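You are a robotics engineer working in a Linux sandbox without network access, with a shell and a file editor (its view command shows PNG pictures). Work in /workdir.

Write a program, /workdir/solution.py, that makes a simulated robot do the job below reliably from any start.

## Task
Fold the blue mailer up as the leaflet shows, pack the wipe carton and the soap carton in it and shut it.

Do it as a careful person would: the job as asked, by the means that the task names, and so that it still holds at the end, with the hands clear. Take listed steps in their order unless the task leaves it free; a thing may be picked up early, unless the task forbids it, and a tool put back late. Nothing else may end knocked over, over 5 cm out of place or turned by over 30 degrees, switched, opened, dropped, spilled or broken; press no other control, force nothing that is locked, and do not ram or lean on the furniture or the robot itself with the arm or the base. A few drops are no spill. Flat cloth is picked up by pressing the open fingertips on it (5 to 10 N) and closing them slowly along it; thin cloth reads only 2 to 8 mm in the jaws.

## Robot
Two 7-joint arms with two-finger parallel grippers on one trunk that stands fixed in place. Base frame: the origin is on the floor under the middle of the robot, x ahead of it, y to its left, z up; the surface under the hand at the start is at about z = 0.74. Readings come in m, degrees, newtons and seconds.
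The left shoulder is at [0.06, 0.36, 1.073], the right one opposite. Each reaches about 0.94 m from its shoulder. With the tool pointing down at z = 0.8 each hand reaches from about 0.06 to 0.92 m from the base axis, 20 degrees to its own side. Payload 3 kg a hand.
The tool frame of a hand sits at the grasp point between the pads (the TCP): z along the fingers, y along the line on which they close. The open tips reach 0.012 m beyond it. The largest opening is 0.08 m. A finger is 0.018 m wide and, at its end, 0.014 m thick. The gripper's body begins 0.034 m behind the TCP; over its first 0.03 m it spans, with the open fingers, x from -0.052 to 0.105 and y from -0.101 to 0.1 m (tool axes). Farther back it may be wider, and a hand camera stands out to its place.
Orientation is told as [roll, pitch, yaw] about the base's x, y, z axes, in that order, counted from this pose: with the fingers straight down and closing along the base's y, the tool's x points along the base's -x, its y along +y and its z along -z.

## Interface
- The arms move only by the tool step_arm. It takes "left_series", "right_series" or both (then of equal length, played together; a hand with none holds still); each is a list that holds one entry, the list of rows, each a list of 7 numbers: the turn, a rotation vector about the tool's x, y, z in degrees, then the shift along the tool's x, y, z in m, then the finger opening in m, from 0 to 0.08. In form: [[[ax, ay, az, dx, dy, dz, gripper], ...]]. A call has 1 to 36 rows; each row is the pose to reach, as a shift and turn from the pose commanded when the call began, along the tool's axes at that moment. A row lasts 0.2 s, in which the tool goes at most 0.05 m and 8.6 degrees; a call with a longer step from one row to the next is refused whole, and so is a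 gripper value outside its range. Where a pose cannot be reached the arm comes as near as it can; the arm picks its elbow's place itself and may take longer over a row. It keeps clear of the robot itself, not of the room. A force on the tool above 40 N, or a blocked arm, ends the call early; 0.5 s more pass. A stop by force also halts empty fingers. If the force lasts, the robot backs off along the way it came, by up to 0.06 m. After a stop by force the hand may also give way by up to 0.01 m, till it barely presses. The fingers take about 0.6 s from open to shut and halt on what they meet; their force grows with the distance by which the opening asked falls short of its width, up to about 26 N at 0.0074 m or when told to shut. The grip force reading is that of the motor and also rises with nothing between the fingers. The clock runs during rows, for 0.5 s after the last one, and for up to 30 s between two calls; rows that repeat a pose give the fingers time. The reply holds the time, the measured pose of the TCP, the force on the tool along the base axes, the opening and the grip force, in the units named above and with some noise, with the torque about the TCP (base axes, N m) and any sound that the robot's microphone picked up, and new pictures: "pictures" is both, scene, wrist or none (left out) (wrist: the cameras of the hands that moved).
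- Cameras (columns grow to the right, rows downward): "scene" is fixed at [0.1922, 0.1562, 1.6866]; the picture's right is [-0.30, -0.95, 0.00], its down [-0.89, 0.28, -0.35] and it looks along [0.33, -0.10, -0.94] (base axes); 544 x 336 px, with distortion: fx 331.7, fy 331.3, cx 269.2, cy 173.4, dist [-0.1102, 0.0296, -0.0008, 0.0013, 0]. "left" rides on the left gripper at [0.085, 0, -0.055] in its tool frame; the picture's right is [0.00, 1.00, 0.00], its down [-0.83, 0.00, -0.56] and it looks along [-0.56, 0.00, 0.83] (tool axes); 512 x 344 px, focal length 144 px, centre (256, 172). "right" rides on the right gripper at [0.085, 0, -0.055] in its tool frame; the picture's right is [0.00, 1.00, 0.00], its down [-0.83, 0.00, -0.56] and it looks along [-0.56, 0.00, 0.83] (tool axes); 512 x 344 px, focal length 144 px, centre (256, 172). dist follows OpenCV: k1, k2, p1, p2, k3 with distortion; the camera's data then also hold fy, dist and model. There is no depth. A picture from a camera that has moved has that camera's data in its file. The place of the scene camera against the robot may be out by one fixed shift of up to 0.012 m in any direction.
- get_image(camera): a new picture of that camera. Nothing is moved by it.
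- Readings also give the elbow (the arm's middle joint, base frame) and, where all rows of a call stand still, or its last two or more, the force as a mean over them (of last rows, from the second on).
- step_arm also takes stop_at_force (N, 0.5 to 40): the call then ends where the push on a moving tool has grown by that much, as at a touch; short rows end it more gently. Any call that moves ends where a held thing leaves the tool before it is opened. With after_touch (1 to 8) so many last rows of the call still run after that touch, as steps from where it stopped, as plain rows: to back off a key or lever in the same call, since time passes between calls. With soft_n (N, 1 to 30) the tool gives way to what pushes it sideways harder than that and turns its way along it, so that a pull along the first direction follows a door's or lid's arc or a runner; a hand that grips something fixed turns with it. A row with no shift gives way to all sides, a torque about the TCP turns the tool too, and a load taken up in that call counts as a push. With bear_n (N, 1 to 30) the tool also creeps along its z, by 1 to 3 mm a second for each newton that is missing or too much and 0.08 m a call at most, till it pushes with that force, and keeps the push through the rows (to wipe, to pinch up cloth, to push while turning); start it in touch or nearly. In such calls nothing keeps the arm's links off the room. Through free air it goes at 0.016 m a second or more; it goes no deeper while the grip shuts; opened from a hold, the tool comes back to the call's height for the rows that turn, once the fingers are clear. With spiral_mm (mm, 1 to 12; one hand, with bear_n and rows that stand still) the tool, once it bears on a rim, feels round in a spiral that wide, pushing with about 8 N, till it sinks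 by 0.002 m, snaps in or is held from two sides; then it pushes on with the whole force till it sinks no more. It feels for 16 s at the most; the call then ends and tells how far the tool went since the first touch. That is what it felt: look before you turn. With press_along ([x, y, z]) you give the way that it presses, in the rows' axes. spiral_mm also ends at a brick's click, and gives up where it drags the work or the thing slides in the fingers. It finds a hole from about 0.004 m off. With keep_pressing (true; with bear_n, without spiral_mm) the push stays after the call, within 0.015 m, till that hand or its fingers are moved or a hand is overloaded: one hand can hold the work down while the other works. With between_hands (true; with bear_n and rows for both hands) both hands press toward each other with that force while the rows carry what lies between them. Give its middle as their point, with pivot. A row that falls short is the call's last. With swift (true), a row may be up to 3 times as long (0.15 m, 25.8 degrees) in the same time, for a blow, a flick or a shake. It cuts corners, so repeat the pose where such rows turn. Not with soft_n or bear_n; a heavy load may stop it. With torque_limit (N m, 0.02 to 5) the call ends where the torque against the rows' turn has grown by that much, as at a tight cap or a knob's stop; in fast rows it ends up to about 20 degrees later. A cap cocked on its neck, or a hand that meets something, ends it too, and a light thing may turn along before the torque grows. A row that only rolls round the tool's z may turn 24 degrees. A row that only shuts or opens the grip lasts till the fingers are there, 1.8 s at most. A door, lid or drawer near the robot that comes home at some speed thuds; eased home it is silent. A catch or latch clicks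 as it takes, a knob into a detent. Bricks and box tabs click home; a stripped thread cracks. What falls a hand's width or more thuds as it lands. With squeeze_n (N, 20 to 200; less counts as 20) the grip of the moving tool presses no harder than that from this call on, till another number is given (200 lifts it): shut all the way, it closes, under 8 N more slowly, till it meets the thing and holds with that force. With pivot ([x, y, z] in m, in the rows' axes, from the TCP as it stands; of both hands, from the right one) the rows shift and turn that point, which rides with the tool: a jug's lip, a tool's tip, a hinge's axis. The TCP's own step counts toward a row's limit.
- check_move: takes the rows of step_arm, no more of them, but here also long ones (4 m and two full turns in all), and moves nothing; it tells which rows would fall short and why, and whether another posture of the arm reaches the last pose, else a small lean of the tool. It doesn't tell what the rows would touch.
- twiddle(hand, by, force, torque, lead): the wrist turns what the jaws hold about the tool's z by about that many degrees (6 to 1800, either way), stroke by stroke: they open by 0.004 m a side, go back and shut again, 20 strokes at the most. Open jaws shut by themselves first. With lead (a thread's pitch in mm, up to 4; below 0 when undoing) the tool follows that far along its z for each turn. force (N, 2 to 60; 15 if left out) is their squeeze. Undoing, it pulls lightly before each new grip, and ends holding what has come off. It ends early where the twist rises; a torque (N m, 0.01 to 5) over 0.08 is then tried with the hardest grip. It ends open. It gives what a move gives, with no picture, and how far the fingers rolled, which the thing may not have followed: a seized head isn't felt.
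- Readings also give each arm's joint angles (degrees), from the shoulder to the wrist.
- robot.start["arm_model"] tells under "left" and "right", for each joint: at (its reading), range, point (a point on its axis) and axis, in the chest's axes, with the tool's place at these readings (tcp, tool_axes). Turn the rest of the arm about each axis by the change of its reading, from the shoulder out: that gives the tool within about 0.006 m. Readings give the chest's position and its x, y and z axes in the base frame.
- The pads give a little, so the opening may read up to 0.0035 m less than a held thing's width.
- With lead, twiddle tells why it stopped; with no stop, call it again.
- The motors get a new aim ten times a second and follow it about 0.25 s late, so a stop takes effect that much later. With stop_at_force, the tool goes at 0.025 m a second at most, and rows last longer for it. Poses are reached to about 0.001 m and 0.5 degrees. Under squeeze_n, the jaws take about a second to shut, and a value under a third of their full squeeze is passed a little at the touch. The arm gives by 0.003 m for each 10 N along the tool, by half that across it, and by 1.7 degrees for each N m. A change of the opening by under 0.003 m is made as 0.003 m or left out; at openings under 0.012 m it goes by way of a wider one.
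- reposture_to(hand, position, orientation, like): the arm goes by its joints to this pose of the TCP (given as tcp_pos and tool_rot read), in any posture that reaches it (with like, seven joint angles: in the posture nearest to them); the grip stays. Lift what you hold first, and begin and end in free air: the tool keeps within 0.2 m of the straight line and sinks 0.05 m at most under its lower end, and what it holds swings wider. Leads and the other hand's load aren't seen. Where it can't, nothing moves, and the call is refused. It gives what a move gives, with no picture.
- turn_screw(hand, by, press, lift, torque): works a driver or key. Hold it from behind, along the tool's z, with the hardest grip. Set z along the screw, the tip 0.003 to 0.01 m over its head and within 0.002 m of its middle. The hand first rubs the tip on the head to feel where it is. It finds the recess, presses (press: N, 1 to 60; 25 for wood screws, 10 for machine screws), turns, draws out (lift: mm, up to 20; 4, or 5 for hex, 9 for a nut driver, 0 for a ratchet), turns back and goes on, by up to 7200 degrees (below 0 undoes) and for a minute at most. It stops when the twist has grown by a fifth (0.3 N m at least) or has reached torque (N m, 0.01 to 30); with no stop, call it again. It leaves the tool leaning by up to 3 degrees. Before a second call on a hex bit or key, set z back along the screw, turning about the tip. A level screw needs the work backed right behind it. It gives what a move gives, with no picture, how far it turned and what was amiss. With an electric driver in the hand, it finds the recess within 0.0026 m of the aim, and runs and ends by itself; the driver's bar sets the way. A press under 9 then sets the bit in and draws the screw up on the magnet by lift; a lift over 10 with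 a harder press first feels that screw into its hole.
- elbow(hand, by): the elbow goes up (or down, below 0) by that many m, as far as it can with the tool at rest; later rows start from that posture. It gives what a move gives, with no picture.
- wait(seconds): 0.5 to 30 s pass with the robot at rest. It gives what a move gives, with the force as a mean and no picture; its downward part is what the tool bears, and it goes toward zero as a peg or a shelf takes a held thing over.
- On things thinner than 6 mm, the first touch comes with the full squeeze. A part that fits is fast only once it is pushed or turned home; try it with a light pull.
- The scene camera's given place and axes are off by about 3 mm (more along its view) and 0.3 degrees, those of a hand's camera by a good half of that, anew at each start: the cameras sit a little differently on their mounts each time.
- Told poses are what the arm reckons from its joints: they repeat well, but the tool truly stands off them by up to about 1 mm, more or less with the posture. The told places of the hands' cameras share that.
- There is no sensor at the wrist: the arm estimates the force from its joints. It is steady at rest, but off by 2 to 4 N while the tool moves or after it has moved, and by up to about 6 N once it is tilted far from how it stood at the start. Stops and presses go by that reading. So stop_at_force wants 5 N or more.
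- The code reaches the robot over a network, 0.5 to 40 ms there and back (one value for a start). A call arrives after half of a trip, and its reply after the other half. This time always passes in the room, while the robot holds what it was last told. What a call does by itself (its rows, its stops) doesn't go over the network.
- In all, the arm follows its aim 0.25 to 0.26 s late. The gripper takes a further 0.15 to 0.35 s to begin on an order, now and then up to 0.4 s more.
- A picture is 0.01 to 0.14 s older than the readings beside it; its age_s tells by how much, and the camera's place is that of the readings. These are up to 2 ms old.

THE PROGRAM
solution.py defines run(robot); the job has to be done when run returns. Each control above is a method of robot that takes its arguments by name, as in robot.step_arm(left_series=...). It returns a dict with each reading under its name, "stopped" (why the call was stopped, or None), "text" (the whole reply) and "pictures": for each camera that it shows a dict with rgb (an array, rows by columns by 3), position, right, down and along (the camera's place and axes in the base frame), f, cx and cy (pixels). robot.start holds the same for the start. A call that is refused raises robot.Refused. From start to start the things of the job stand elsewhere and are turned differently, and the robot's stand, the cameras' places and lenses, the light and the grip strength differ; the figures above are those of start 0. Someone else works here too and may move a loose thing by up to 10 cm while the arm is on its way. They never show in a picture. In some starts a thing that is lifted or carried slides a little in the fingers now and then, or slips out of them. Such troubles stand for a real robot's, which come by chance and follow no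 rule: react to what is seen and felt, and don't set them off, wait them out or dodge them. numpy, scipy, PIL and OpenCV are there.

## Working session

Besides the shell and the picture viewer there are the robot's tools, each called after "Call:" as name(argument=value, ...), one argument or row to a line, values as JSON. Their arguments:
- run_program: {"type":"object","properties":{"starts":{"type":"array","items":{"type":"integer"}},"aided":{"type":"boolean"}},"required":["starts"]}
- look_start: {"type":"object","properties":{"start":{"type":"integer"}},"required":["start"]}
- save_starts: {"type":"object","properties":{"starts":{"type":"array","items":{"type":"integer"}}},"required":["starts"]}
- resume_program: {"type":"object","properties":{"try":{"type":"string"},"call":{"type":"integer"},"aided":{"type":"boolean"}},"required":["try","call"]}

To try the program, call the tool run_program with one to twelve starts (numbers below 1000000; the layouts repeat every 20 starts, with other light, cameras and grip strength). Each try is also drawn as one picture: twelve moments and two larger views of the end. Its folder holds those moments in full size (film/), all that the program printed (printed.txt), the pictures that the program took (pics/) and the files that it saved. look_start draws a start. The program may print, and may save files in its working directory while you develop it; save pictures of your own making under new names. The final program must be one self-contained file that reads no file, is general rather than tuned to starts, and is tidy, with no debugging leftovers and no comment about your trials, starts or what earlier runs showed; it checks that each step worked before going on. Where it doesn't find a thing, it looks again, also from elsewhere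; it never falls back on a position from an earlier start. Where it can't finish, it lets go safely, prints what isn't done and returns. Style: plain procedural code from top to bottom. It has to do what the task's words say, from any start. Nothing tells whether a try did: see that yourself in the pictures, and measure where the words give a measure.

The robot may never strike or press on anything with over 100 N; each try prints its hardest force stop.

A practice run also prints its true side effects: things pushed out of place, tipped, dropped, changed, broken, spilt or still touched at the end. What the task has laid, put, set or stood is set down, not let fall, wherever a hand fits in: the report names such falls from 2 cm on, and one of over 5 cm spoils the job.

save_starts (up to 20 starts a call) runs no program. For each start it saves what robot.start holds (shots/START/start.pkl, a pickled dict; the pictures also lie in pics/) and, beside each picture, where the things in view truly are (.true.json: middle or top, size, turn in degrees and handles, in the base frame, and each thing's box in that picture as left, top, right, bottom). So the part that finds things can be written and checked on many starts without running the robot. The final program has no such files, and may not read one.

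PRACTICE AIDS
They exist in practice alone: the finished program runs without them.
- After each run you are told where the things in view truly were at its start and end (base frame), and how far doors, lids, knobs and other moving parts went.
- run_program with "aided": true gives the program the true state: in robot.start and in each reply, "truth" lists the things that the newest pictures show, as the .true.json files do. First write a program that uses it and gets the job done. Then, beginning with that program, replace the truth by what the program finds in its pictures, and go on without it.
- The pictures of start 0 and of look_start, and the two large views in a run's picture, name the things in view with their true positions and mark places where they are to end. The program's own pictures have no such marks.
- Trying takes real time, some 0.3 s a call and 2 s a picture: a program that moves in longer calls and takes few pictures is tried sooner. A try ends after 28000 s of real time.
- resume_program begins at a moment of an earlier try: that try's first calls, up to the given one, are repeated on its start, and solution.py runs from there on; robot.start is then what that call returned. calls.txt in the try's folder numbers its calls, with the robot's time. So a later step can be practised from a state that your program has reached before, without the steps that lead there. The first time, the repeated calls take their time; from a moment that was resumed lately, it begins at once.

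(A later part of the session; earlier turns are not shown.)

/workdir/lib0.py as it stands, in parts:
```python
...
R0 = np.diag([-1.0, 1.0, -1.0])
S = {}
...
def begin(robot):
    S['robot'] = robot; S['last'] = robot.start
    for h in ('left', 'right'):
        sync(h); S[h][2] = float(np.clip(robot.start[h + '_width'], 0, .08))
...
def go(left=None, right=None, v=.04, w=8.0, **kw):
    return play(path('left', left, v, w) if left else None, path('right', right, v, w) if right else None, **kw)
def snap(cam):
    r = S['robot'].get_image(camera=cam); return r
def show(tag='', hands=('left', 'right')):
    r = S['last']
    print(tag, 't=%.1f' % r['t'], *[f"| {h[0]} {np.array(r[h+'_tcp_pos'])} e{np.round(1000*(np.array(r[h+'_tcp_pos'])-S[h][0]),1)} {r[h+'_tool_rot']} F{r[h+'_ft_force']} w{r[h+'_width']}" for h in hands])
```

Call:
run_program(
  starts=[2],
  aided=true,
)

```text
start 2: the program ran to its end; ended at 30 s after 32 calls; force stops 0; side effects: none; picture: runs/003_start2/film.png
truly, at the start (base frame, m): blue mailer middle [0.413, 0.049, 0.741], turned -89.0 degrees; wipe carton middle [0.625, 0.256, 0.749], turned 5.0 degrees; blue mailer inside top [0.417, 0.049, 0.743], turned -89.0 degrees; soap carton middle [0.554, -0.228, 0.749], turned -51.0 degrees; blue mailer left lid wing middle [0.603, 0.166, 0.741], turned to 0.0 degrees (shut 90.0, open 0.0); blue mailer left back ear middle [0.506, 0.178, 0.741], turned to 0.0 degrees (shut 90.0, open 0.0); blue mailer left wall top middle [0.411, 0.219, 0.741], turned to 0.0 degrees (shut 90.0, open 0.0); blue mailer left inner wall middle [0.411, 0.253, 0.741], turned to 0.0 degrees (shut 90.0, open 0.0); blue mailer left outer wall middle [0.412, 0.184, 0.741], turned to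 0.0 degrees (shut 90.0, open 0.0); blue mailer lid middle [0.603, 0.051, 0.741], turned to 0.0 degrees (shut 90.0, open 0.0); blue mailer back wall middle [0.509, 0.05, 0.741], turned to -0.0 degrees (shut 90.0, open 0.0); yellow t-shirt middle [0.521, 0.45, 0.772], its own corners (two of the hem, then the upper outer ends) [[0.442, 0.445, 0.741], [0.514, 0.454, 0.741], [0.57, 0.351, 0.741], [0.466, 0.526, 0.741]], the middle of its top edge [0.605, 0.427, 0.745], 20% lying open; blue mailer tuck flap middle [0.693, 0.052, 0.741], turned to -0.0 degrees (shut 90.0, open 0.0); blue mailer left front ear middle [0.318, 0.177, 0.741], turned to -0.0 degrees (shut 90.0, open 0.0); mailer leaflet middle [0.835, 0.014, 0.873], turned -92.0 degrees; blue mailer right lid wing middle [0.605, -0.065, 0.741], turned to 0.0 degrees (shut 90.0, open 0.0)
truly, at the end (base frame, m): blue mailer middle [0.413, 0.049, 0.741], turned -89.0 degrees; wipe carton middle [0.625, 0.256, 0.749], turned 5.0 degrees; blue mailer inside top [0.417, 0.049, 0.743], turned -89.0 degrees; soap carton middle [0.554, -0.228, 0.749], turned -51.0 degrees; blue mailer back wall middle [0.509, 0.05, 0.741], turned to -0.0 degrees (shut 90.0, open 0.0); blue mailer lid middle [0.603, 0.051, 0.741], turned to 0.0 degrees (shut 90.0, open 0.0); blue mailer left lid wing middle [0.603, 0.166, 0.741], turned to 0.0 degrees (shut 90.0, open 0.0); blue mailer left back ear middle [0.506, 0.178, 0.741], turned to 0.0 degrees (shut 90.0, open 0.0); blue mailer right back ear middle [0.509, -0.079, 0.741], turned to 0.0 degrees (shut 90.0, open 0.0); blue mailer right lid wing middle [0.605, -0.065, 0.741], turned to 0.0 degrees (shut 90.0, open 0.0); blue mailer tuck flap middle [0.693, 0.052, 0.741], turned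 to -0.0 degrees (shut 90.0, open 0.0); blue mailer left outer wall middle [0.412, 0.184, 0.741], turned to 0.0 degrees (shut 90.0, open 0.0); blue mailer right outer wall middle [0.414, -0.086, 0.741], turned to 0.0 degrees (shut 90.0, open 0.0); blue mailer right wall top middle [0.415, -0.121, 0.741], turned to 0.0 degrees (shut 90.0, open 0.0); blue mailer left wall top middle [0.411, 0.219, 0.741], turned to 0.0 degrees (shut 90.0, open 0.0); blue mailer right inner wall middle [0.415, -0.155, 0.741], turned to 0.0 degrees (shut 90.0, open 0.0)
truly, parts that move: blue mailer left lid wing turns from 90 (shut) to 0 (open) degrees: 0 at the start, 0 to 0 on the way, 0 at the end; blue mailer left back ear turns from 90 (shut) to 0 (open) degrees: 0 at the start, 0 to 0 on the way, 0 at the end; blue mailer left wall top turns from 90 (shut) to 0 (open) degrees: 0 at the start, 0 to 0 on the way, 0 at the end; blue mailer left inner wall turns from 90 (shut) to 0 (open) degrees: 0 at the start, 0 to 0 on the way, 0 at the end; blue mailer left outer wall turns from 90 (shut) to 0 (open) degrees: 0 at the start, 0 to 0 on the way, 0 at the end; blue mailer lid turns from 90 (shut) to 0 (open) degrees: 0 at the start, 0 to 0 on the way, 0 at the end; blue mailer back wall turns from 90 (shut) to 0 (open) degrees: -0 at the start, -0 to -0 on the way, -0 at the end; blue mailer tuck flap turns from 90 (shut) to 0 (open) degrees: -0 at the start, -0 to -0 on the way, -0 at the end
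1  0.   0.2] [0.1, -39.8, -0.1] F[-1.6, 2.1, 0.2] w0.08
 t=5.0 | l [0.4503 0.2997 0.9998] e[ 0.3 -0.3 -0.2] [0.0, 0.0, 0.1] F[-0.3, 0.8, 0.4] w0.08 | r [0.7796 0.0137 0.9556] e[-0.4 -0.3  0.6] [0.0, -39.7, -0.2] F[-1.2, 1.9, -0.9] w0.08
 t=6.9 | l [0.4502 0.2998 0.9998] e[ 0.2 -0.2 -0.2] [0.0, 0.0, 0.0] F[-0.4, 0.6, 0.7] w0.08 | r [0.7803 0.1289 0.956 ] e[ 0.3 -1.1  1. ] [0.1, -39.8, -0.2] F[-1.6, 1.4, 0.1] w0.08
 t=8.8 | l [0.4502 0.2999 0.9997] e[ 0.2 -0.1 -0.3] [0.0, 0.0, 0.1] F[-0.2, 0.5, 0.5] w0.08 | r [0.7354 0.1291 0.8503] e[ 0.4 -0.9  0.3] [0.1, -39.8, -0.2] F[-2.1, 1.6, 0.3] w0.08
 t=9.9 | l [0.4502 0.2999 0.9997] e[ 0.2 -0.1 -0.3] [0.0, 0.0, 0.0] F[-0.4, 0.5, 1.1] w0.08 | r [0.7345 0.0141 0.8495] e[-0.5  0.1 -0.5] [0.3, -39.9, -0.1] F[0.1, 2.2, -0.4] w0.08
 t=11.2 | l [0.4503 0.2996 0.9997] e[ 0.3 -0.4 -0.3] [0.0, 0.0, 0.0] F[-0.7, 0.5, 0.7] w0.08 | r [ 0.7349 -0.1003  0.8504] e[-0.1 -0.3  0.4] [0.1, -39.8, -0.2] F[-1.0, 2.3, -0.8] w0.08
dict_keys(['stopped', 'text', 'taken', 'truth', 'pictures'])
taken
 t=15.3 | l [0.45   0.2997 0.9998] e[ 0.  -0.3 -0.2] [0.0, -0.1, 0.1] F[-1.2, 0.3, 0.1] w0.08 | r [0.6599 0.05   0.8009] e[-0.1 -0.   0.9] [0.0, 19.9, 0.2] F[-0.5, -1.4, -0.1] w0.08
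 t=16.9 | l [0.4504 0.2999 0.9995] e[ 0.4 -0.1 -0.5] [0.0, 0.0, 0.1] F[-0.8, 0.5, -0.7] w0.08 | r [ 0.53   -0.0509  0.7998] e[ 0.  -0.9 -0.2] [0.1, 19.7, 0.2] F[1.2, -1.9, 0.3] w0.08
 t=18.2 | l [0.4504 0.2997 0.9996] e[ 0.4 -0.3 -0.4] [0.0, 0.0, 0.1] F[-0.2, 0.4, -0.4] w0.08 | r [ 0.3999 -0.1008  0.7998] e[-0.1 -0.8 -0.2] [-0.1, 19.8, -0.1] F[1.4, -2.3, -0.6] w0.08
 t=19.3 | l [0.4502 0.2997 0.9996] e[ 0.2 -0.3 -0.4] [0.0, 0.0, 0.1] F[0.1, 0.7, -0.2] w0.08 | r [ 0.3304 -0.0504  0.7998] e[ 0.4 -0.4 -0.2] [-0.3, 19.9, -0.1] F[2.8, -1.6, 0.3] w0.08
 t=20.5 | l [0.4502 0.2998 0.9997] e[ 0.2 -0.2 -0.3] [0.0, 0.0, 0.1] F[0.0, 0.6, -0.7] w0.08 | r [0.33   0.0504 0.7997] e[ 0.   0.4 -0.3] [-0.4, 20.0, 0.0] F[1.3, -2.6, 0.1] w0.08
 t=25.9 | l [0.5498 0.1195 0.9998] e[-0.2 -0.5 -0.2] [0.1, 0.1, 0.1] F[-0.8, 0.3, 0.8] w0.0 | r [ 0.5503 -0.0607  1.0303] e[ 0.3 -0.7  0.3] [0.0, -65.2, 90.3] F[0.9, -2.1, 0.1] w0.08
 t=28.9 | l [0.55   0.0796 0.9999] e[ 0.  -0.4 -0.1] [0.1, 0.2, -90.4] F[-0.6, 1.8, 0.6] w0.0 | r [ 0.5504 -0.0607  1.0301] e[ 0.4 -0.7  0.1] [0.3, -65.2, 89.9] F[1.5, -1.4, 0.5] w0.08
 t=30.4 | l [0.5499 0.0797 0.9998] e[-0.1 -0.3 -0.2] [0.1, 0.2, -90.2] F[-0.8, 1.8, 0.4] w0.0794 | r [ 0.5503 -0.0607  1.0302] e[ 0.3 -0.7  0.2] [0.3, -65.2, 89.9] F[1.3, -1.3, 0.6] w0.08
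```

```bash
cd /workdir; ls runs/003_start2 runs/003_start2/*/; head -24 runs/003_start2/printed.txt; head -5 runs/003_start2/calls.txt | cut -c1-300; cat > mont.py <<'E'
import sys
from PIL import Image
def mont(files,out,cols=3,scale=1.0,flip=True):
    ims=[Image.open(f).convert('RGB') for f in files]
    ims=[i.rotate(180) if flip and ('left' in f or 'right' in f) else i for i,f in zip(ims,files)]
    ims=[i.resize((int(i.width*scale),int(i.height*scale)),Image.LANCZOS) for i in ims]
    w=max(i.width for i in ims);h=max(i.height for i in ims)
    W=Image.new('RGB',(w*cols,h*((len(ims)+cols-1)//cols)))
    for k,i in enumerate(ims): W.paste(i,(w*(k%cols),h*(k//cols)))
    W.save(out)
if __name__=='__main__': mont(sys.argv[4:],sys.argv[1],int(sys.argv[2]),float(sys.argv[3]))
E
python3 mont.py v/a.png 3 1.3 $(ls runs/003_start2/pics/*.png | sed -n 4,9p)
```

```text
runs/003_start2:
calls.txt
film
film.png
pics
printed.txt
solution.py

runs/003_start2/film/:
00_0s.png
01_5s.png
02_5s.png
03_11s.png
04_17s.png
05_17s.png
06_23s.png
07_23s.png
08_29s.png
09_30s.png
10_30s.png
11_30s.png

runs/003_start2/pics/:
000_left.json
000_left.png
000_right.json
000_right.png
000_scene.json
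000_scene.png
003_right.json
003_right.png
006_right.json
006_right.png
008_right.json
008_right.png
010_right.json
010_right.png
012_right.json
012_right.png
015_right.json
015_right.png
018_right.json
018_right.png
021_right.json
021_right.png
023_right.json
023_right.png
025_right.json
025_right.png
027_right.json
027_right.png
031_right.json
031_right.png
034_right.json
034_right.png
036_right.json
036_right.png
037_scene.json
037_scene.png
t: 1.6
left_tcp_pos: [0.4503, 0.3001, 0.9998]
left_tool_rot: [0.0, -0.1, 0.1]
left_ft_force: [0.0, 0.2, -0.1]
left_moment: [-0.06, -0.08, 0.0]
left_width: 0.08
left_gripper_force: 0.0
left_joint angles: [6.5, -21.1, 2.3, 152.3, 1.1, 48.7, 7.9]
left_elbow: [0.023, 0.3609, 1.397]
right_tcp_pos: [0.5995, -0.1007, 1.0004]
right_tool_rot: [-0.1, -40.0, -0.2]
right_ft_force: [-1.8, 0.3, -0.3]
right_moment: [0.02, -0.21, -0.07]
right_width: 0.08
right_gripper_force: 0.0
right_joint angles: [13.8, 6.0, 9.6, 130.7, -70.4, 16.7, 87.4]
right_elbow: [0.167, -0.319, 1.3789]
left joints allow a turn about the tool's z of: [260.0, -150.0]
right joints allow a turn about the tool's z of: [30.0, -290.0]
chest position: [0.0, -0.0, 1.0729]
chest axes: [[1.0, 0.0001, 0.0], [-0.0001, 1.0, 0.0001], [0.0, -0.0001, 1.0]]
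dict_keys(['stopped', 'text', 't', 'left_tcp_pos', 'left_tool_rot', 'left_ft_force', 'left_moment', 'left_width', 'left_gripper_force', 'left_joint angles', 'left_elbow', 'right_tcp_pos', 'right_tool_rot', 'right_ft_force', 'right_moment', 'right_width', 'right_gripper_force', 'right_joint angles', 'right_elbow', "left joints allow a turn about the tool's z of", "right joints allow a turn about the tool's z of", 'chest position', 'chest axes', 'truth', 'pictures'])
 t=3.9 | l [0.4501 0.3001 0.9997] e[ 0.1  0.1 -0.3] [0.0, 0.0, 0.1] F[-0.2, 1.1, 0.4] w0.08 | r [ 0.7799 -0.1     0.9552] e[-0.1  0.   0.2] [0.1, -39.8, -0.1] F[-1.6, 2.1, 0.2] w0.08
 t=5.0 | l [0.4503 0.2997 0.9998] e[ 0.3 -0.3 -0.2] [0.0, 0.0, 0.1] F[-0.3, 0.8, 0.4] w0.08 | r [0.7796 0.0137 0.9556] e[-0.4 -0.3  0.6] [0.0, -39.7, -0.2] F[-1.2, 1.9, -0.9] w0.08
1 1.6 s step_arm
2 3.9 s step_arm
3 3.9 s get_image
4 5.0 s step_arm
5 5.0 s get_image
```

View /workdir/runs/003_start2/film.png

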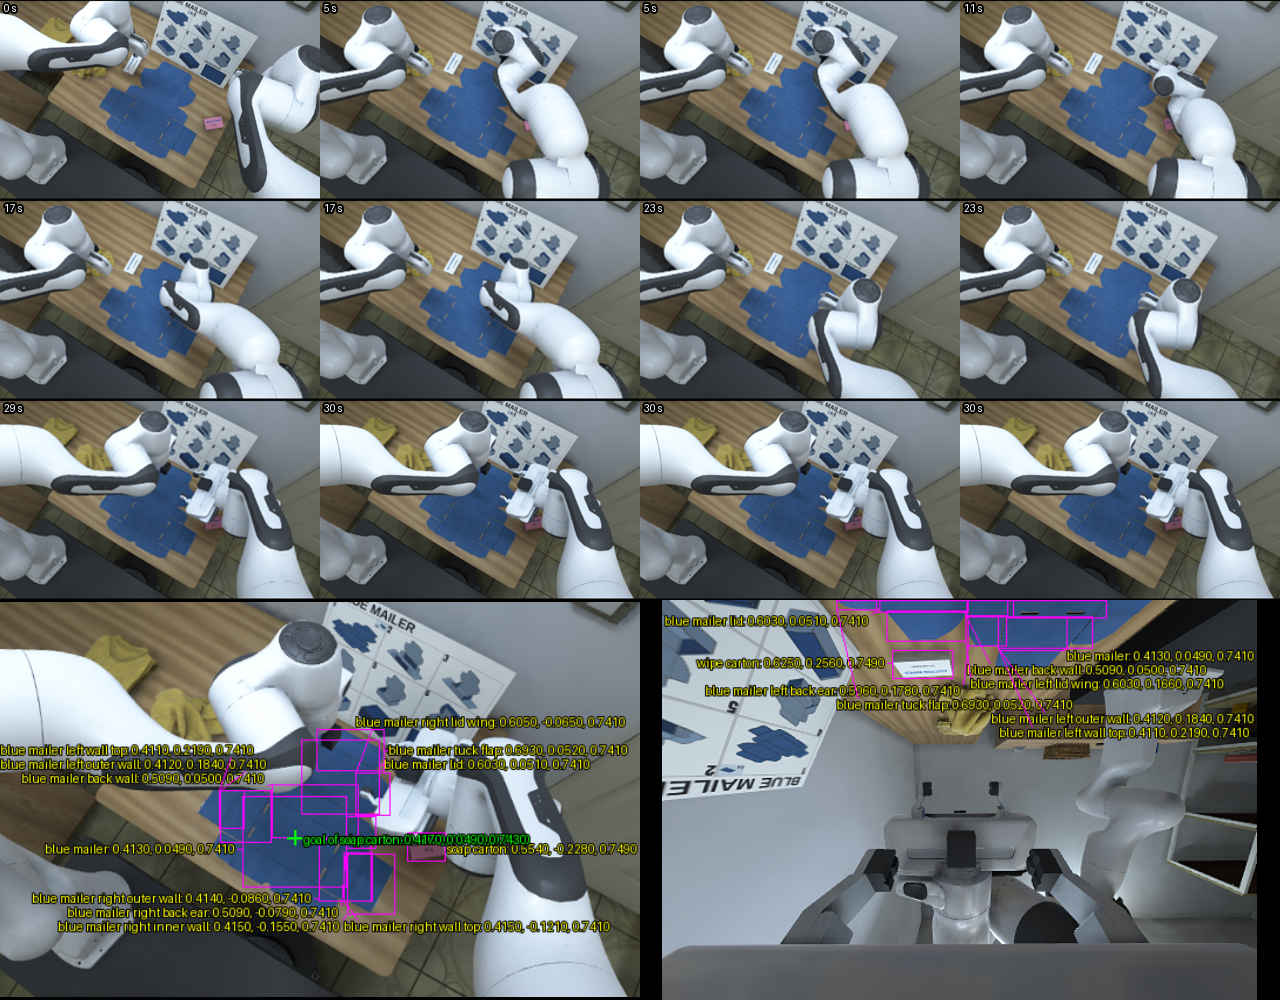

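```bash
cd /workdir; python3 - <<'E'
from PIL import Image
P='runs/003_start2/pics/%03d_right.png'
W=Image.new('RGB',(1800,900))
for k,n in enumerate((8,6,3,10,12,15)):
    W.paste(Image.open(P%n).rotate(180).crop((116,110,396,320)).resize((600,450),Image.LANCZOS),(600*(k%3),450*(k//3)))
W.save('v/a.png')
E
python3 mont.py v/b.png 3 1.25 runs/003_start2/pics/0{31,34,36,23,25,27}_right.png
```

```text
(no output)
```

View /workdir/v/a.png

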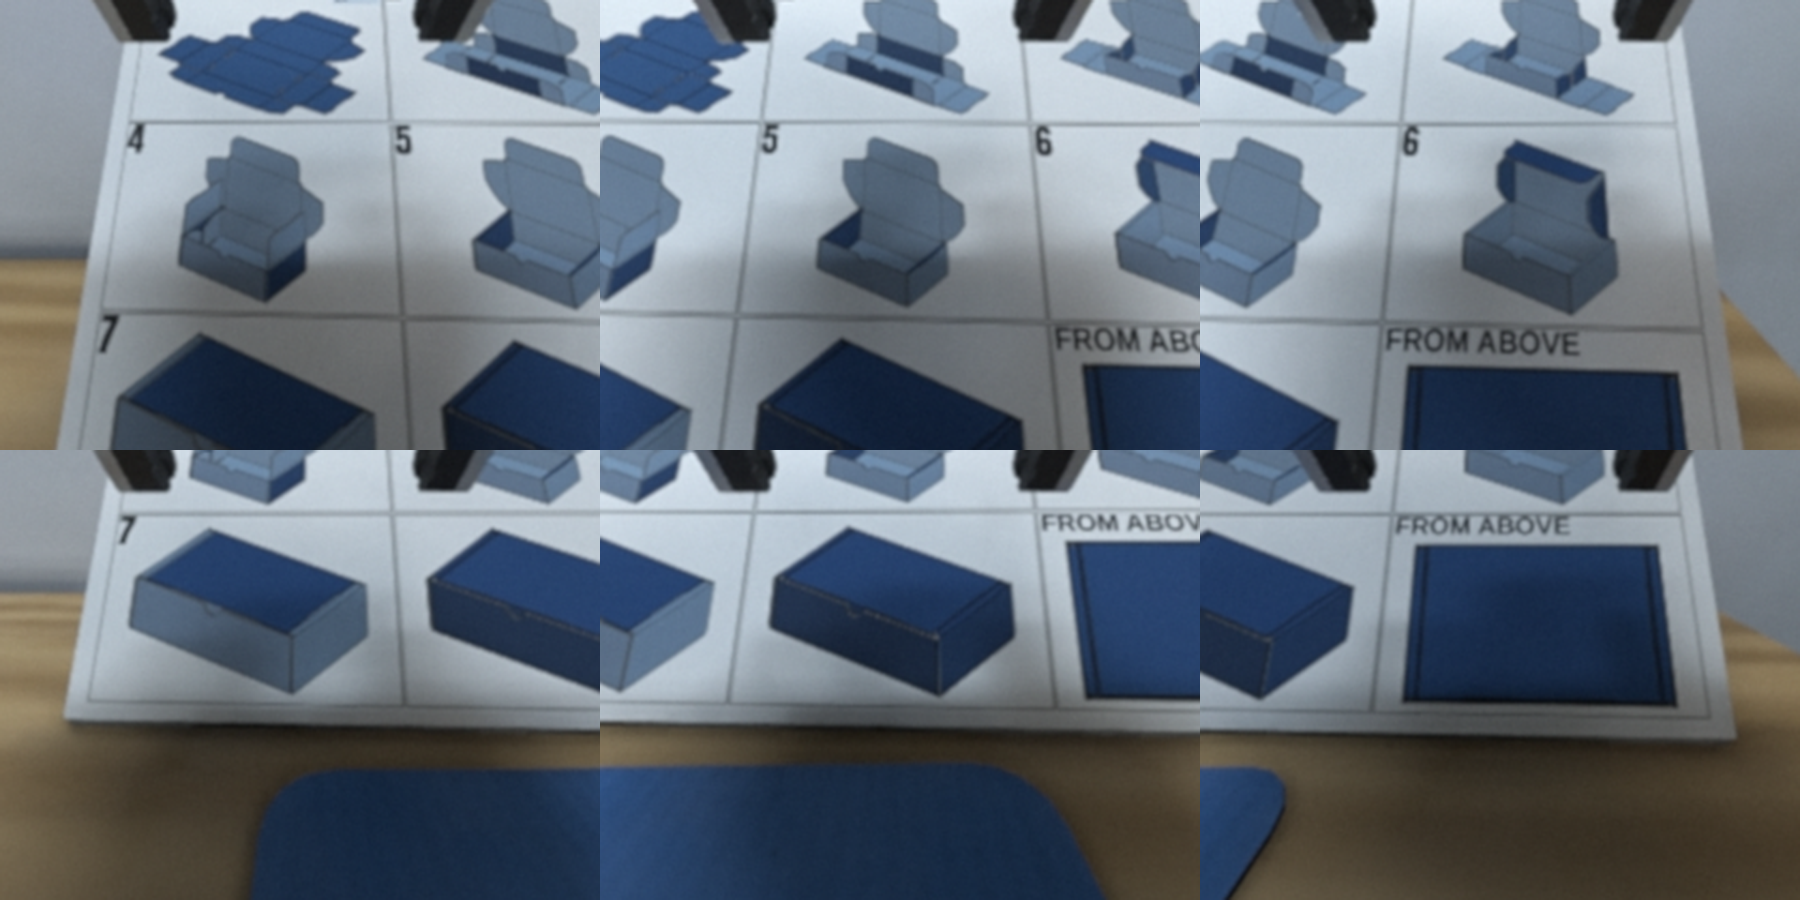

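View /workdir/v/b.png

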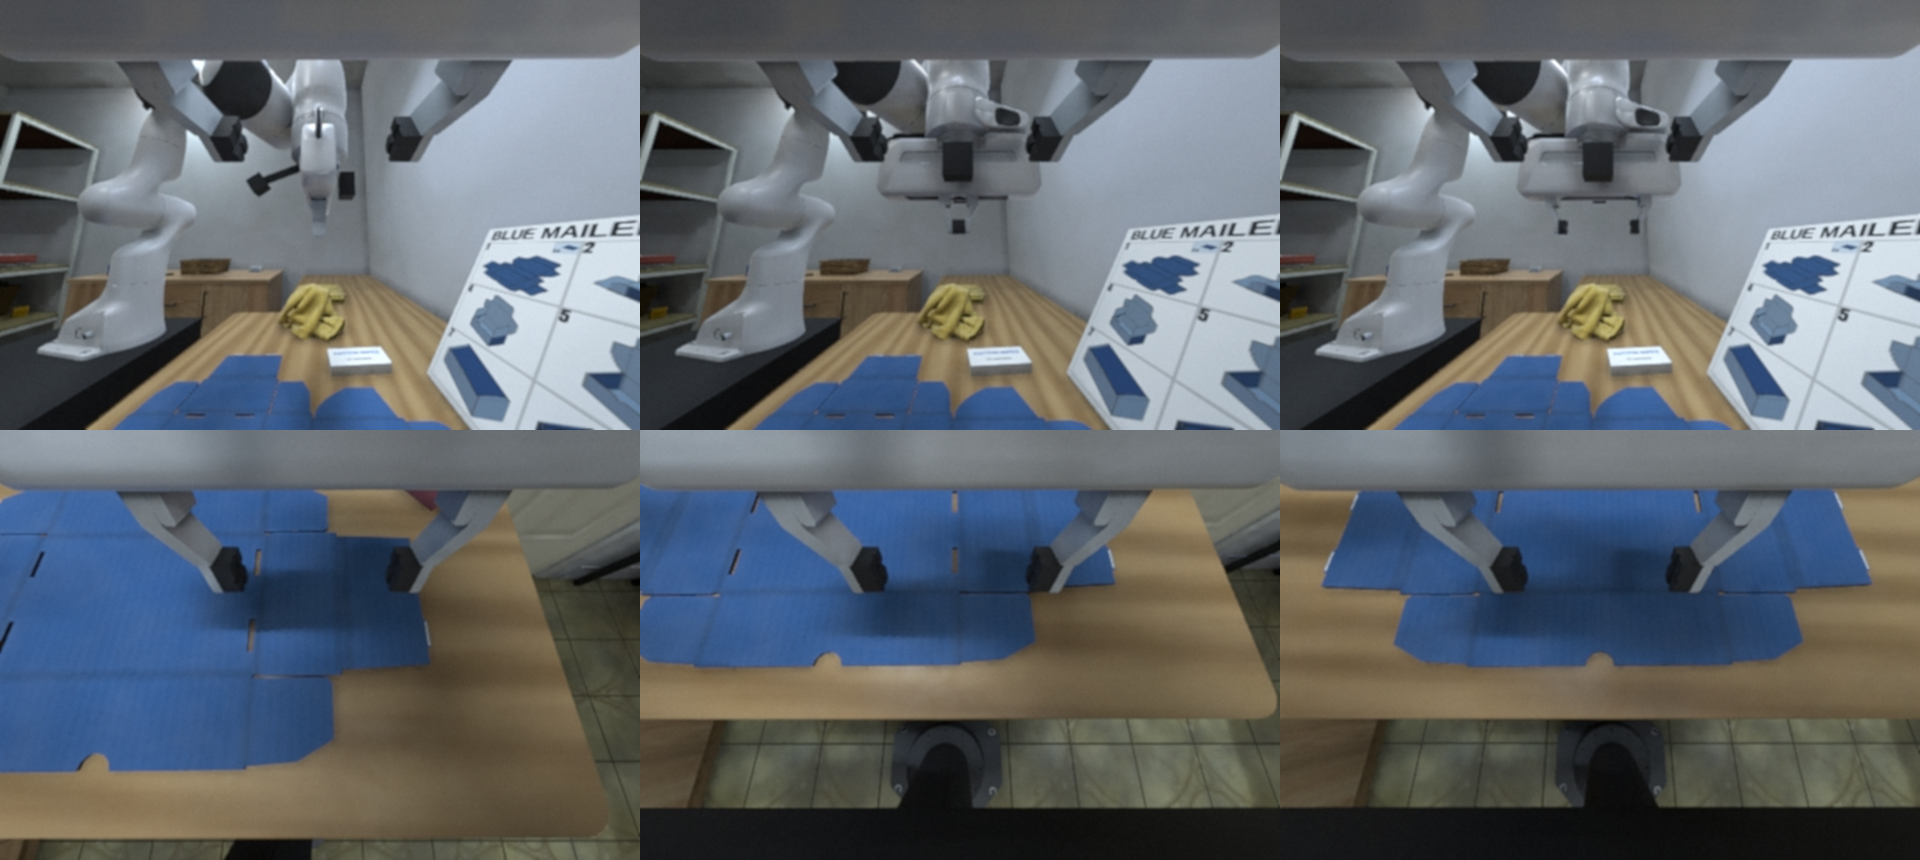

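```bash
cd /workdir; cat > ortho.py <<'E'
import json,numpy as np,cv2
def proj(c,P):
    d=P-np.array(c['position']); z=d@np.array(c['along']); x=d@np.array(c['right'])/z; y=d@np.array(c['down'])/z
    if 'dist' in c:
        k1,k2,p1,p2,k3=c['dist']; r=x*x+y*y; s=1+k1*r+k2*r*r+k3*r**3
        x,y=x*s+2*p1*x*y+p2*(r+2*x*x),y*s+p1*(r+2*y*y)+2*p2*x*y
    return np.stack([c['f']*x+c['cx'],c.get('fy',c['f'])*y+c['cy']],-1),z
def ortho(f,ctr,a,xr,yr,res,z=.7428):
    c=json.load(open(f.replace('.png','.json'))); im=cv2.imread(f)
    X,Y=np.meshgrid(np.arange(xr[1],xr[0],-res),np.arange(yr[1],yr[0],-res),indexing='ij')
    P=np.stack([ctr[0]+np.cos(a)*X-np.sin(a)*Y,ctr[1]+np.sin(a)*X+np.cos(a)*Y,X*0+z],-1)
    uv,d=proj(c,P); uv[d<0]=-1; uv=(uv-.5).astype(np.float32)
    o=cv2.remap(im,uv[...,0],uv[...,1],cv2.INTER_CUBIC)
    o=cv2.convertScaleAbs(o,alpha=1.4); g=o.copy()
    for x in np.arange(np.ceil(xr[0]*100),xr[1]*100):
        r=int(round((xr[1]-x/100)/res)); cv2.line(g,(0,r),(o.shape[1],r),(255,255,255),1); cv2.putText(o,'%d'%(x*10),(0,r-2),0,.4,(0,255,255))
    for y in np.arange(np.ceil(yr[0]*100),yr[1]*100):
        r=int(round((yr[1]-y/100)/res)); cv2.line(g,(r,0),(r,o.shape[0]),(255,255,255),1); cv2.putText(o,'%d'%abs(y*10),(r+1,10),0,.4,(0,255,255))
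    return cv2.addWeighted(o,.8,g,.2,0)
if __name__=='__main__':
    P='runs/003_start2/pics/%03d_right.png'; c=(.413,.049); a=np.radians(.7)
    A=ortho(P%18,c,a,(.16,.32),(-.16,.02),.00025)
    B=ortho(P%21,c,a,(.04,.20),(-.25,-.07),.00025)
    C=ortho(P%25,c,a,(-.15,.01),(-.16,.02),.00025)
    D=ortho(P%23,c,a,(-.14,.02),(-.25,-.07),.00025)
    s=lambda i:i[:640,:720]
    cv2.imwrite('v/a.png',np.vstack([np.hstack([s(A),s(B)]),np.hstack([s(C),s(D)])]))
E
python3 ortho.py
```

```text
(no output)
```

View /workdir/v/a.png

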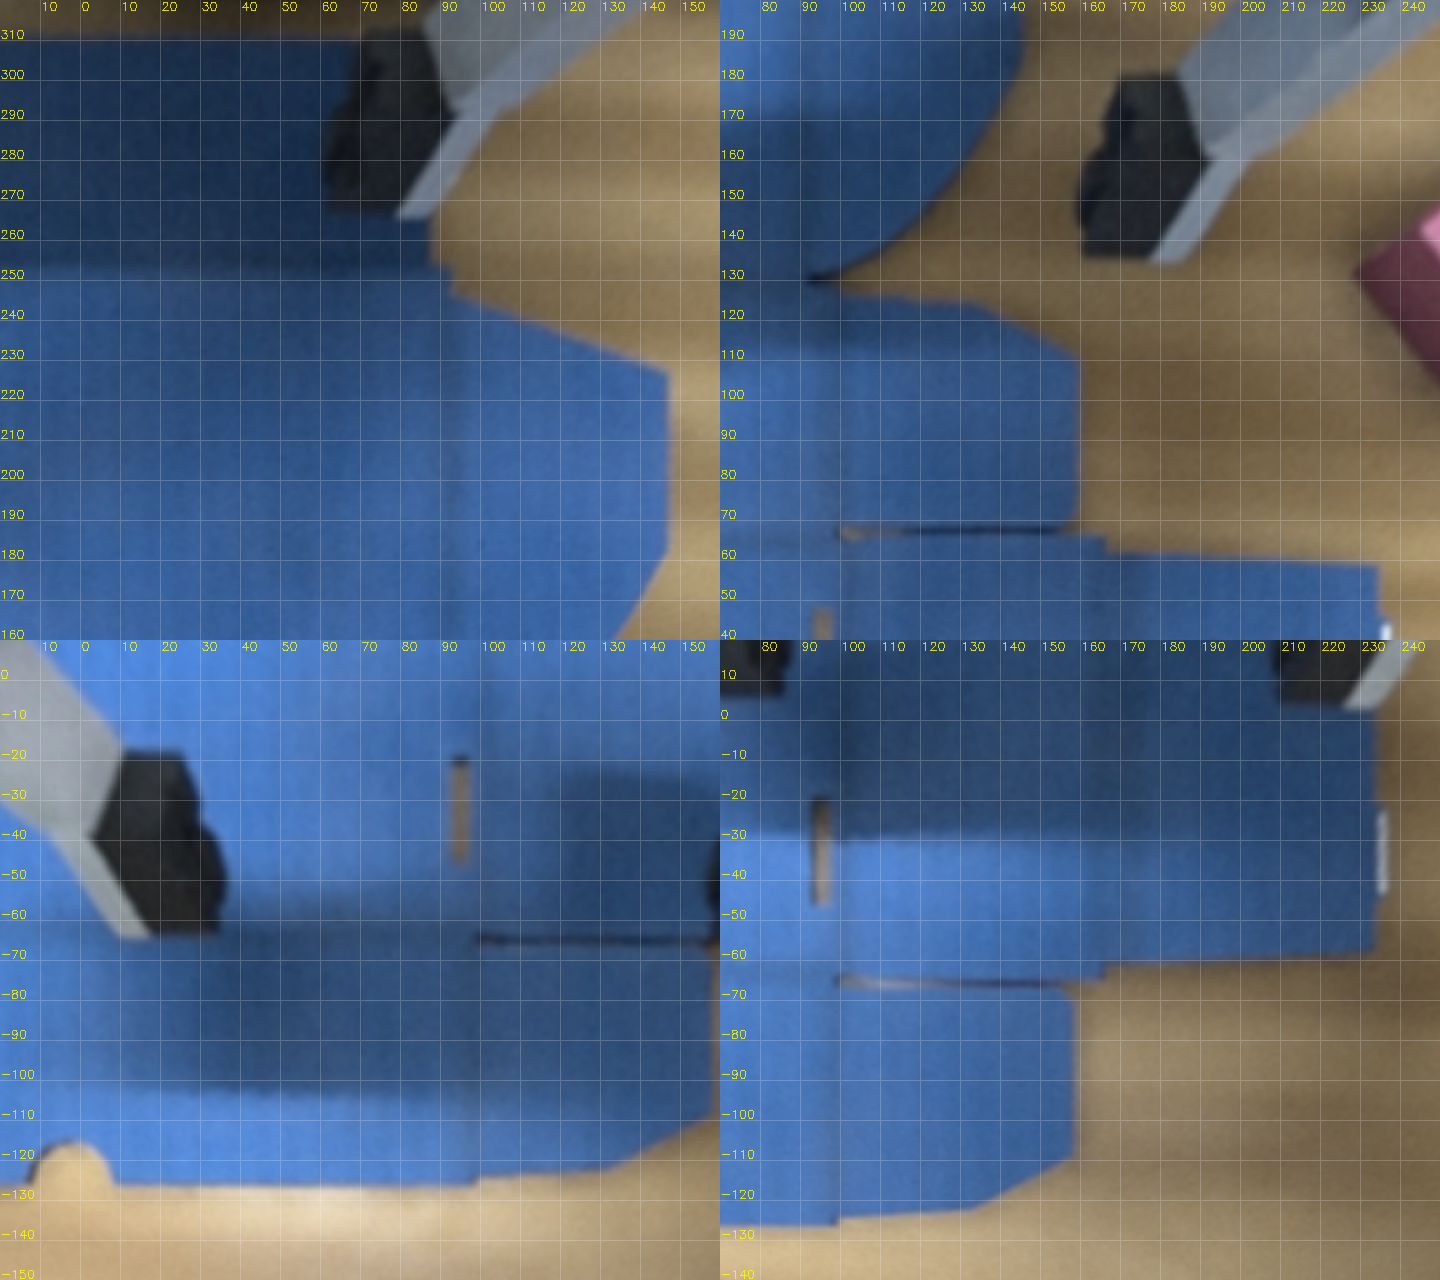

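```bash
cd /workdir; cat >> lib0.py <<'E'
B = {}
def setbox(x, y, deg):
    B['c'] = np.array([x, y, .74]); B['a'] = deg; B['R'] = Rot.from_euler('z', deg, degrees=True).as_matrix()
def bp(u, v, z): return B['c'] + B['R'] @ (np.array([u, v, z]) / 1000)
def bR(r=0, p=0, y=0):
    """spin y first, then lean about box u (r) and box v (p)"""
    return B['R'] @ Rot.from_euler('zxy', [y, r, p], degrees=True).as_matrix() @ R0
def tip(u, v, z, R, g=None, off=(0, 0, 12), vel=None):
    o = (bp(u, v, z) - R @ (np.array(off) / 1000), R, g)
    return o if vel is None else o + (vel,)
def truth(r=None, tag=''):
    r = r or S['last']; T = r.get('truth', [])
    if isinstance(T, dict): T = T.get('things', [])
    o = []
    for t in T:
        n = t['name']
        if 'now' in t: o.append(''.join(w[0] for w in n.split()[2:]) + '=%.1f' % t['now'])
        elif n == 'blue mailer': o.append(f"BOX{np.round(1000*B['R'].T@(np.array(t['centre'])-B['c']))} a{t['yaw']+90} tilt{t['tilt']}")
    print('   T', tag, ' '.join(sorted(o)))
E
cat > e1.py <<'E'
def run(robot):
    begin(robot); setbox(.413,.049,.7)
    RL=bR(-25,15,0); RR=bR(0,0,0)
    go(left=[tip(45,60,100,RL,0)], right=[tip(-145,-150,150,RR,0)]); show()
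    go(left=[tip(45,60,10,RL,0)], right=[tip(-145,-40,100,RR,0),tip(-145,-40,8,RR,0)]); show()
    for z in (4,3,2,1,0,-1,-2,-3):
        go(left=[tip(45,60,z+1,RL,0)]*3,right=[tip(-145,-40,z,RR,0)]*3); show('z%d'%z)
    go(right=[tip(-145,-40,0,RR,0)]*3,pictures='wrist'); show(); truth()
    for u in (-138,-137,-136,-135,-134,-133):
        go(right=[tip(u,-40,0,RR,0)]*3); show('u%d'%u)
    def arc(th,r=60): t=np.radians(th); return tip(-64-r*np.cos(t)-9,-40,r*np.sin(t),RR,0)
    for a,b in ((0,10),(10,20),(20,40)):
        go(right=[arc(t) for t in range(a+2,b+1,2)]); show('th%d'%b); truth(); truth(snap('right'))
E
cat lib0.py e1.py > solution.py
```

```text
(no output)
```

Call:
run_program(
  starts=[2],
  aided=true,
)

```text
start 2: the program ran to its end; ended at 27 s after 23 calls; force stops 0; side effects: mailer is still touched; picture: runs/004_start2/film.png
truly, at the start (base frame, m): blue mailer middle [0.413, 0.049, 0.741], turned -89.0 degrees; wipe carton middle [0.625, 0.256, 0.749], turned 5.0 degrees; blue mailer inside top [0.417, 0.049, 0.743], turned -89.0 degrees; soap carton middle [0.554, -0.228, 0.749], turned -51.0 degrees; blue mailer left lid wing middle [0.603, 0.166, 0.741], turned to 0.0 degrees (shut 90.0, open 0.0); blue mailer left back ear middle [0.506, 0.178, 0.741], turned to 0.0 degrees (shut 90.0, open 0.0); blue mailer left wall top middle [0.411, 0.219, 0.741], turned to 0.0 degrees (shut 90.0, open 0.0); blue mailer left inner wall middle [0.411, 0.253, 0.741], turned to 0.0 degrees (shut 90.0, open 0.0); blue mailer left outer wall middle [0.412, 0.184, 0.741], turned to 0.0 degrees (shut 90.0, open 0.0); blue mailer lid middle [0.603, 0.051, 0.741], turned to 0.0 degrees (shut 90.0, open 0.0); blue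 mailer back wall middle [0.509, 0.05, 0.741], turned to -0.0 degrees (shut 90.0, open 0.0); yellow t-shirt middle [0.521, 0.45, 0.772], its own corners (two of the hem, then the upper outer ends) [[0.442, 0.445, 0.741], [0.514, 0.454, 0.741], [0.57, 0.351, 0.741], [0.466, 0.526, 0.741]], the middle of its top edge [0.605, 0.427, 0.745], 20% lying open; blue mailer tuck flap middle [0.693, 0.052, 0.741], turned to -0.0 degrees (shut 90.0, open 0.0); blue mailer left front ear middle [0.318, 0.177, 0.741], turned to -0.0 degrees (shut 90.0, open 0.0); mailer leaflet middle [0.835, 0.014, 0.873], turned -92.0 degrees; blue mailer right lid wing middle [0.605, -0.065, 0.741], turned to 0.0 degrees (shut 90.0, open 0.0)
truly, at the end (base frame, m): blue mailer middle [0.414, 0.049, 0.742], turned -89.0 degrees; wipe carton middle [0.625, 0.256, 0.749], turned 5.0 degrees; blue mailer inside top [0.418, 0.049, 0.743], turned -89.0 degrees; soap carton middle [0.554, -0.228, 0.749], turned -51.0 degrees; blue mailer front wall middle [0.319, 0.048, 0.742], turned to 0.8 degrees (shut 90.0, open 0.0); blue mailer left back ear middle [0.506, 0.179, 0.741], turned to 0.0 degrees (shut 90.0, open 0.0); blue mailer back wall middle [0.509, 0.05, 0.741], turned to 0.0 degrees (shut 90.0, open 0.0); blue mailer left outer wall middle [0.412, 0.184, 0.742], turned to 0.0 degrees (shut 90.0, open 0.0); blue mailer right front ear middle [0.321, -0.081, 0.742], turned to -0.0 degrees (shut 90.0, open 0.0); blue mailer left wall top middle [0.411, 0.219, 0.742], turned to -0.0 degrees (shut 90.0, open 0.0); blue mailer left inner wall middle [0.411, 0.253, 0.742], turned to -0.0 degrees (shut 90.0, open 0.0); blue mailer left lid wing middle [0.603, 0.167, 0.741], turned to 0.0 degrees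 (shut 90.0, open 0.0); blue mailer left front ear middle [0.318, 0.176, 0.742], turned to -0.0 degrees (shut 90.0, open 0.0); blue mailer lid middle [0.603, 0.052, 0.742], turned to -0.0 degrees (shut 90.0, open 0.0); blue mailer right outer wall middle [0.416, -0.086, 0.742], turned to 0.1 degrees (shut 90.0, open 0.0); blue mailer right wall top middle [0.416, -0.121, 0.742], turned to -0.0 degrees (shut 90.0, open 0.0)
truly, parts that move: blue mailer left lid wing turns from 90 (shut) to 0 (open) degrees: 0 at the start, 0 to 0 on the way, 0 at the end; blue mailer left back ear turns from 90 (shut) to 0 (open) degrees: 0 at the start, 0 to 0 on the way, 0 at the end; blue mailer left wall top turns from 90 (shut) to 0 (open) degrees: 0 at the start, 0 to 0 on the way, -0 at the end; blue mailer left inner wall turns from 90 (shut) to 0 (open) degrees: 0 at the start, 0 to 0 on the way, -0 at the end; blue mailer left outer wall turns from 90 (shut) to 0 (open) degrees: 0 at the start, 0 to 0 on the way, 0 at the end; blue mailer lid turns from 90 (shut) to 0 (open) degrees: 0 at the start, 0 to 0 on the way, -0 at the end; blue mailer back wall turns from 90 (shut) to 0 (open) degrees: -0 at the start, -0 to -0 on the way, 0 at the end; blue mailer tuck flap turns from 90 (shut) to 0 (open) degrees: -0 at the start, -0 to -0 on the way, -0 at the end
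0 rfe=-0.0 row=-0.0 rwt=-0.0
u-138 t=15.7 | l [0.46   0.1149 0.7582] e[-0.   0.2  9.7] [-24.7, 14.8, 0.7] F[-9.5, 3.4, 30.4] w0.0 | r [0.2747 0.0069 0.7527] e[-0.8 -0.4  0.7] [0.0, -0.1, 0.8] F[1.0, -1.4, 1.3] w0.0
u-137 t=16.8 | l [0.46   0.1149 0.7582] e[-0.   0.2  9.7] [-24.7, 14.8, 0.7] F[-9.6, 3.5, 30.5] w0.0 | r [0.2757 0.0068 0.7529] e[-0.8 -0.5  0.9] [0.0, -0.1, 0.8] F[-0.1, -0.3, 0.1] w0.0
u-136 t=17.9 | l [0.46   0.1149 0.7582] e[-0.   0.2  9.7] [-24.7, 14.8, 0.7] F[-9.6, 3.5, 30.5] w0.0 | r [0.2766 0.0073 0.753 ] e[-0.9 -0.   1. ] [0.0, -0.1, 0.8] F[-1.0, -0.6, 1.0] w0.0
u-135 t=19.0 | l [0.46   0.1149 0.7582] e[-0.   0.2  9.7] [-24.7, 14.8, 0.7] F[-9.6, 3.4, 30.3] w0.0 | r [0.2776 0.0068 0.7529] e[-0.9 -0.6  0.9] [0.0, -0.1, 0.8] F[0.2, -0.2, -0.2] w0.0
u-134 t=20.1 | l [0.46   0.1149 0.7582] e[-0.   0.2  9.7] [-24.7, 14.8, 0.7] F[-9.3, 3.5, 30.4] w0.0 | r [0.2784 0.007  0.753 ] e[-1.1 -0.4  1. ] [0.0, -0.1, 0.8] F[-0.9, -0.2, -0.1] w0.0
u-133 t=21.3 | l [0.46   0.1149 0.7582] e[-0.   0.2  9.7] [-24.7, 14.8, 0.7] F[-9.4, 3.3, 30.3] w0.0 | r [0.2788 0.0065 0.753 ] e[-1.7 -0.9  1. ] [0.0, -0.1, 0.8] F[-2.5, 0.2, -0.2] w0.0
th10 t=22.8 | l [0.46   0.1149 0.7582] e[-0.   0.2  9.7] [-24.7, 14.8, 0.7] F[-9.2, 3.1, 29.7] w0.0 | r [0.281  0.0074 0.763 ] e[-0.4  0.   0.6] [0.0, -0.1, 0.8] F[-0.2, -1.3, -0.2] w0.0
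   T  BOX[ 1. -0.  2.] a1.0 tilt0 bw=0.0 fw=0.8 l=-0.0 lbe=0.0 lfe=-0.0 liw=-0.0 llw=0.0 low=0.0 lwt=-0.0 rfe=-0.0 row=0.1 rwt=-0.0
   T  BOX[ 1. -0.  2.] a1.0 tilt0 bw=0.0 fw=0.8 l=-0.0 lbe=0.0 lfe=-0.0 liw=-0.0 llw=0.0 low=0.0 lwt=-0.0 rfe=-0.0 row=0.1 rwt=-0.0
th20 t=24.3 | l [0.46   0.1149 0.7582] e[-0.   0.2  9.7] [-24.7, 14.8, 0.7] F[-9.4, 3.3, 30.1] w0.0 | r [0.2835 0.0072 0.7729] e[-0.6 -0.2  0.4] [0.0, -0.1, 0.8] F[-0.9, -1.5, -0.5] w0.0
   T  BOX[ 1. -0.  2.] a1.0 tilt0 bw=0.0 fw=0.8 l=-0.0 lbe=0.0 lfe=-0.0 liw=-0.0 llw=0.0 low=0.0 lwt=-0.0 rfe=-0.0 row=0.1 rwt=-0.0
   T  BOX[ 1. -0.  2.] a1.0 tilt0 bw=0.0 fw=0.8 l=-0.0 lbe=0.0 lfe=-0.0 liw=-0.0 llw=0.0 low=0.0 lwt=-0.0 rfe=-0.0 row=0.1 rwt=-0.0
th40 t=26.9 | l [0.4601 0.1149 0.7582] e[0.1 0.2 9.7] [-24.7, 14.8, 0.7] F[-9.5, 3.6, 30.3] w0.0 | r [0.2938 0.0072 0.7913] e[-0.7 -0.3  0.7] [0.0, -0.1, 0.8] F[-0.5, -0.3, 0.5] w0.0
   T  BOX[ 1. -0.  2.] a1.0 tilt0 bw=0.0 fw=0.8 l=-0.0 lbe=0.0 lfe=-0.0 liw=-0.0 llw=0.0 low=0.0 lwt=-0.0 rfe=-0.0 row=0.1 rwt=-0.0
   T  BOX[ 1. -0.  2.] a1.0 tilt0 bw=0.0 fw=0.8 l=-0.0 lbe=0.0 lfe=-0.0 liw=-0.0 llw=0.0 low=0.0 lwt=-0.0 rfe=-0.0 row=0.1 rwt=-0.0
```

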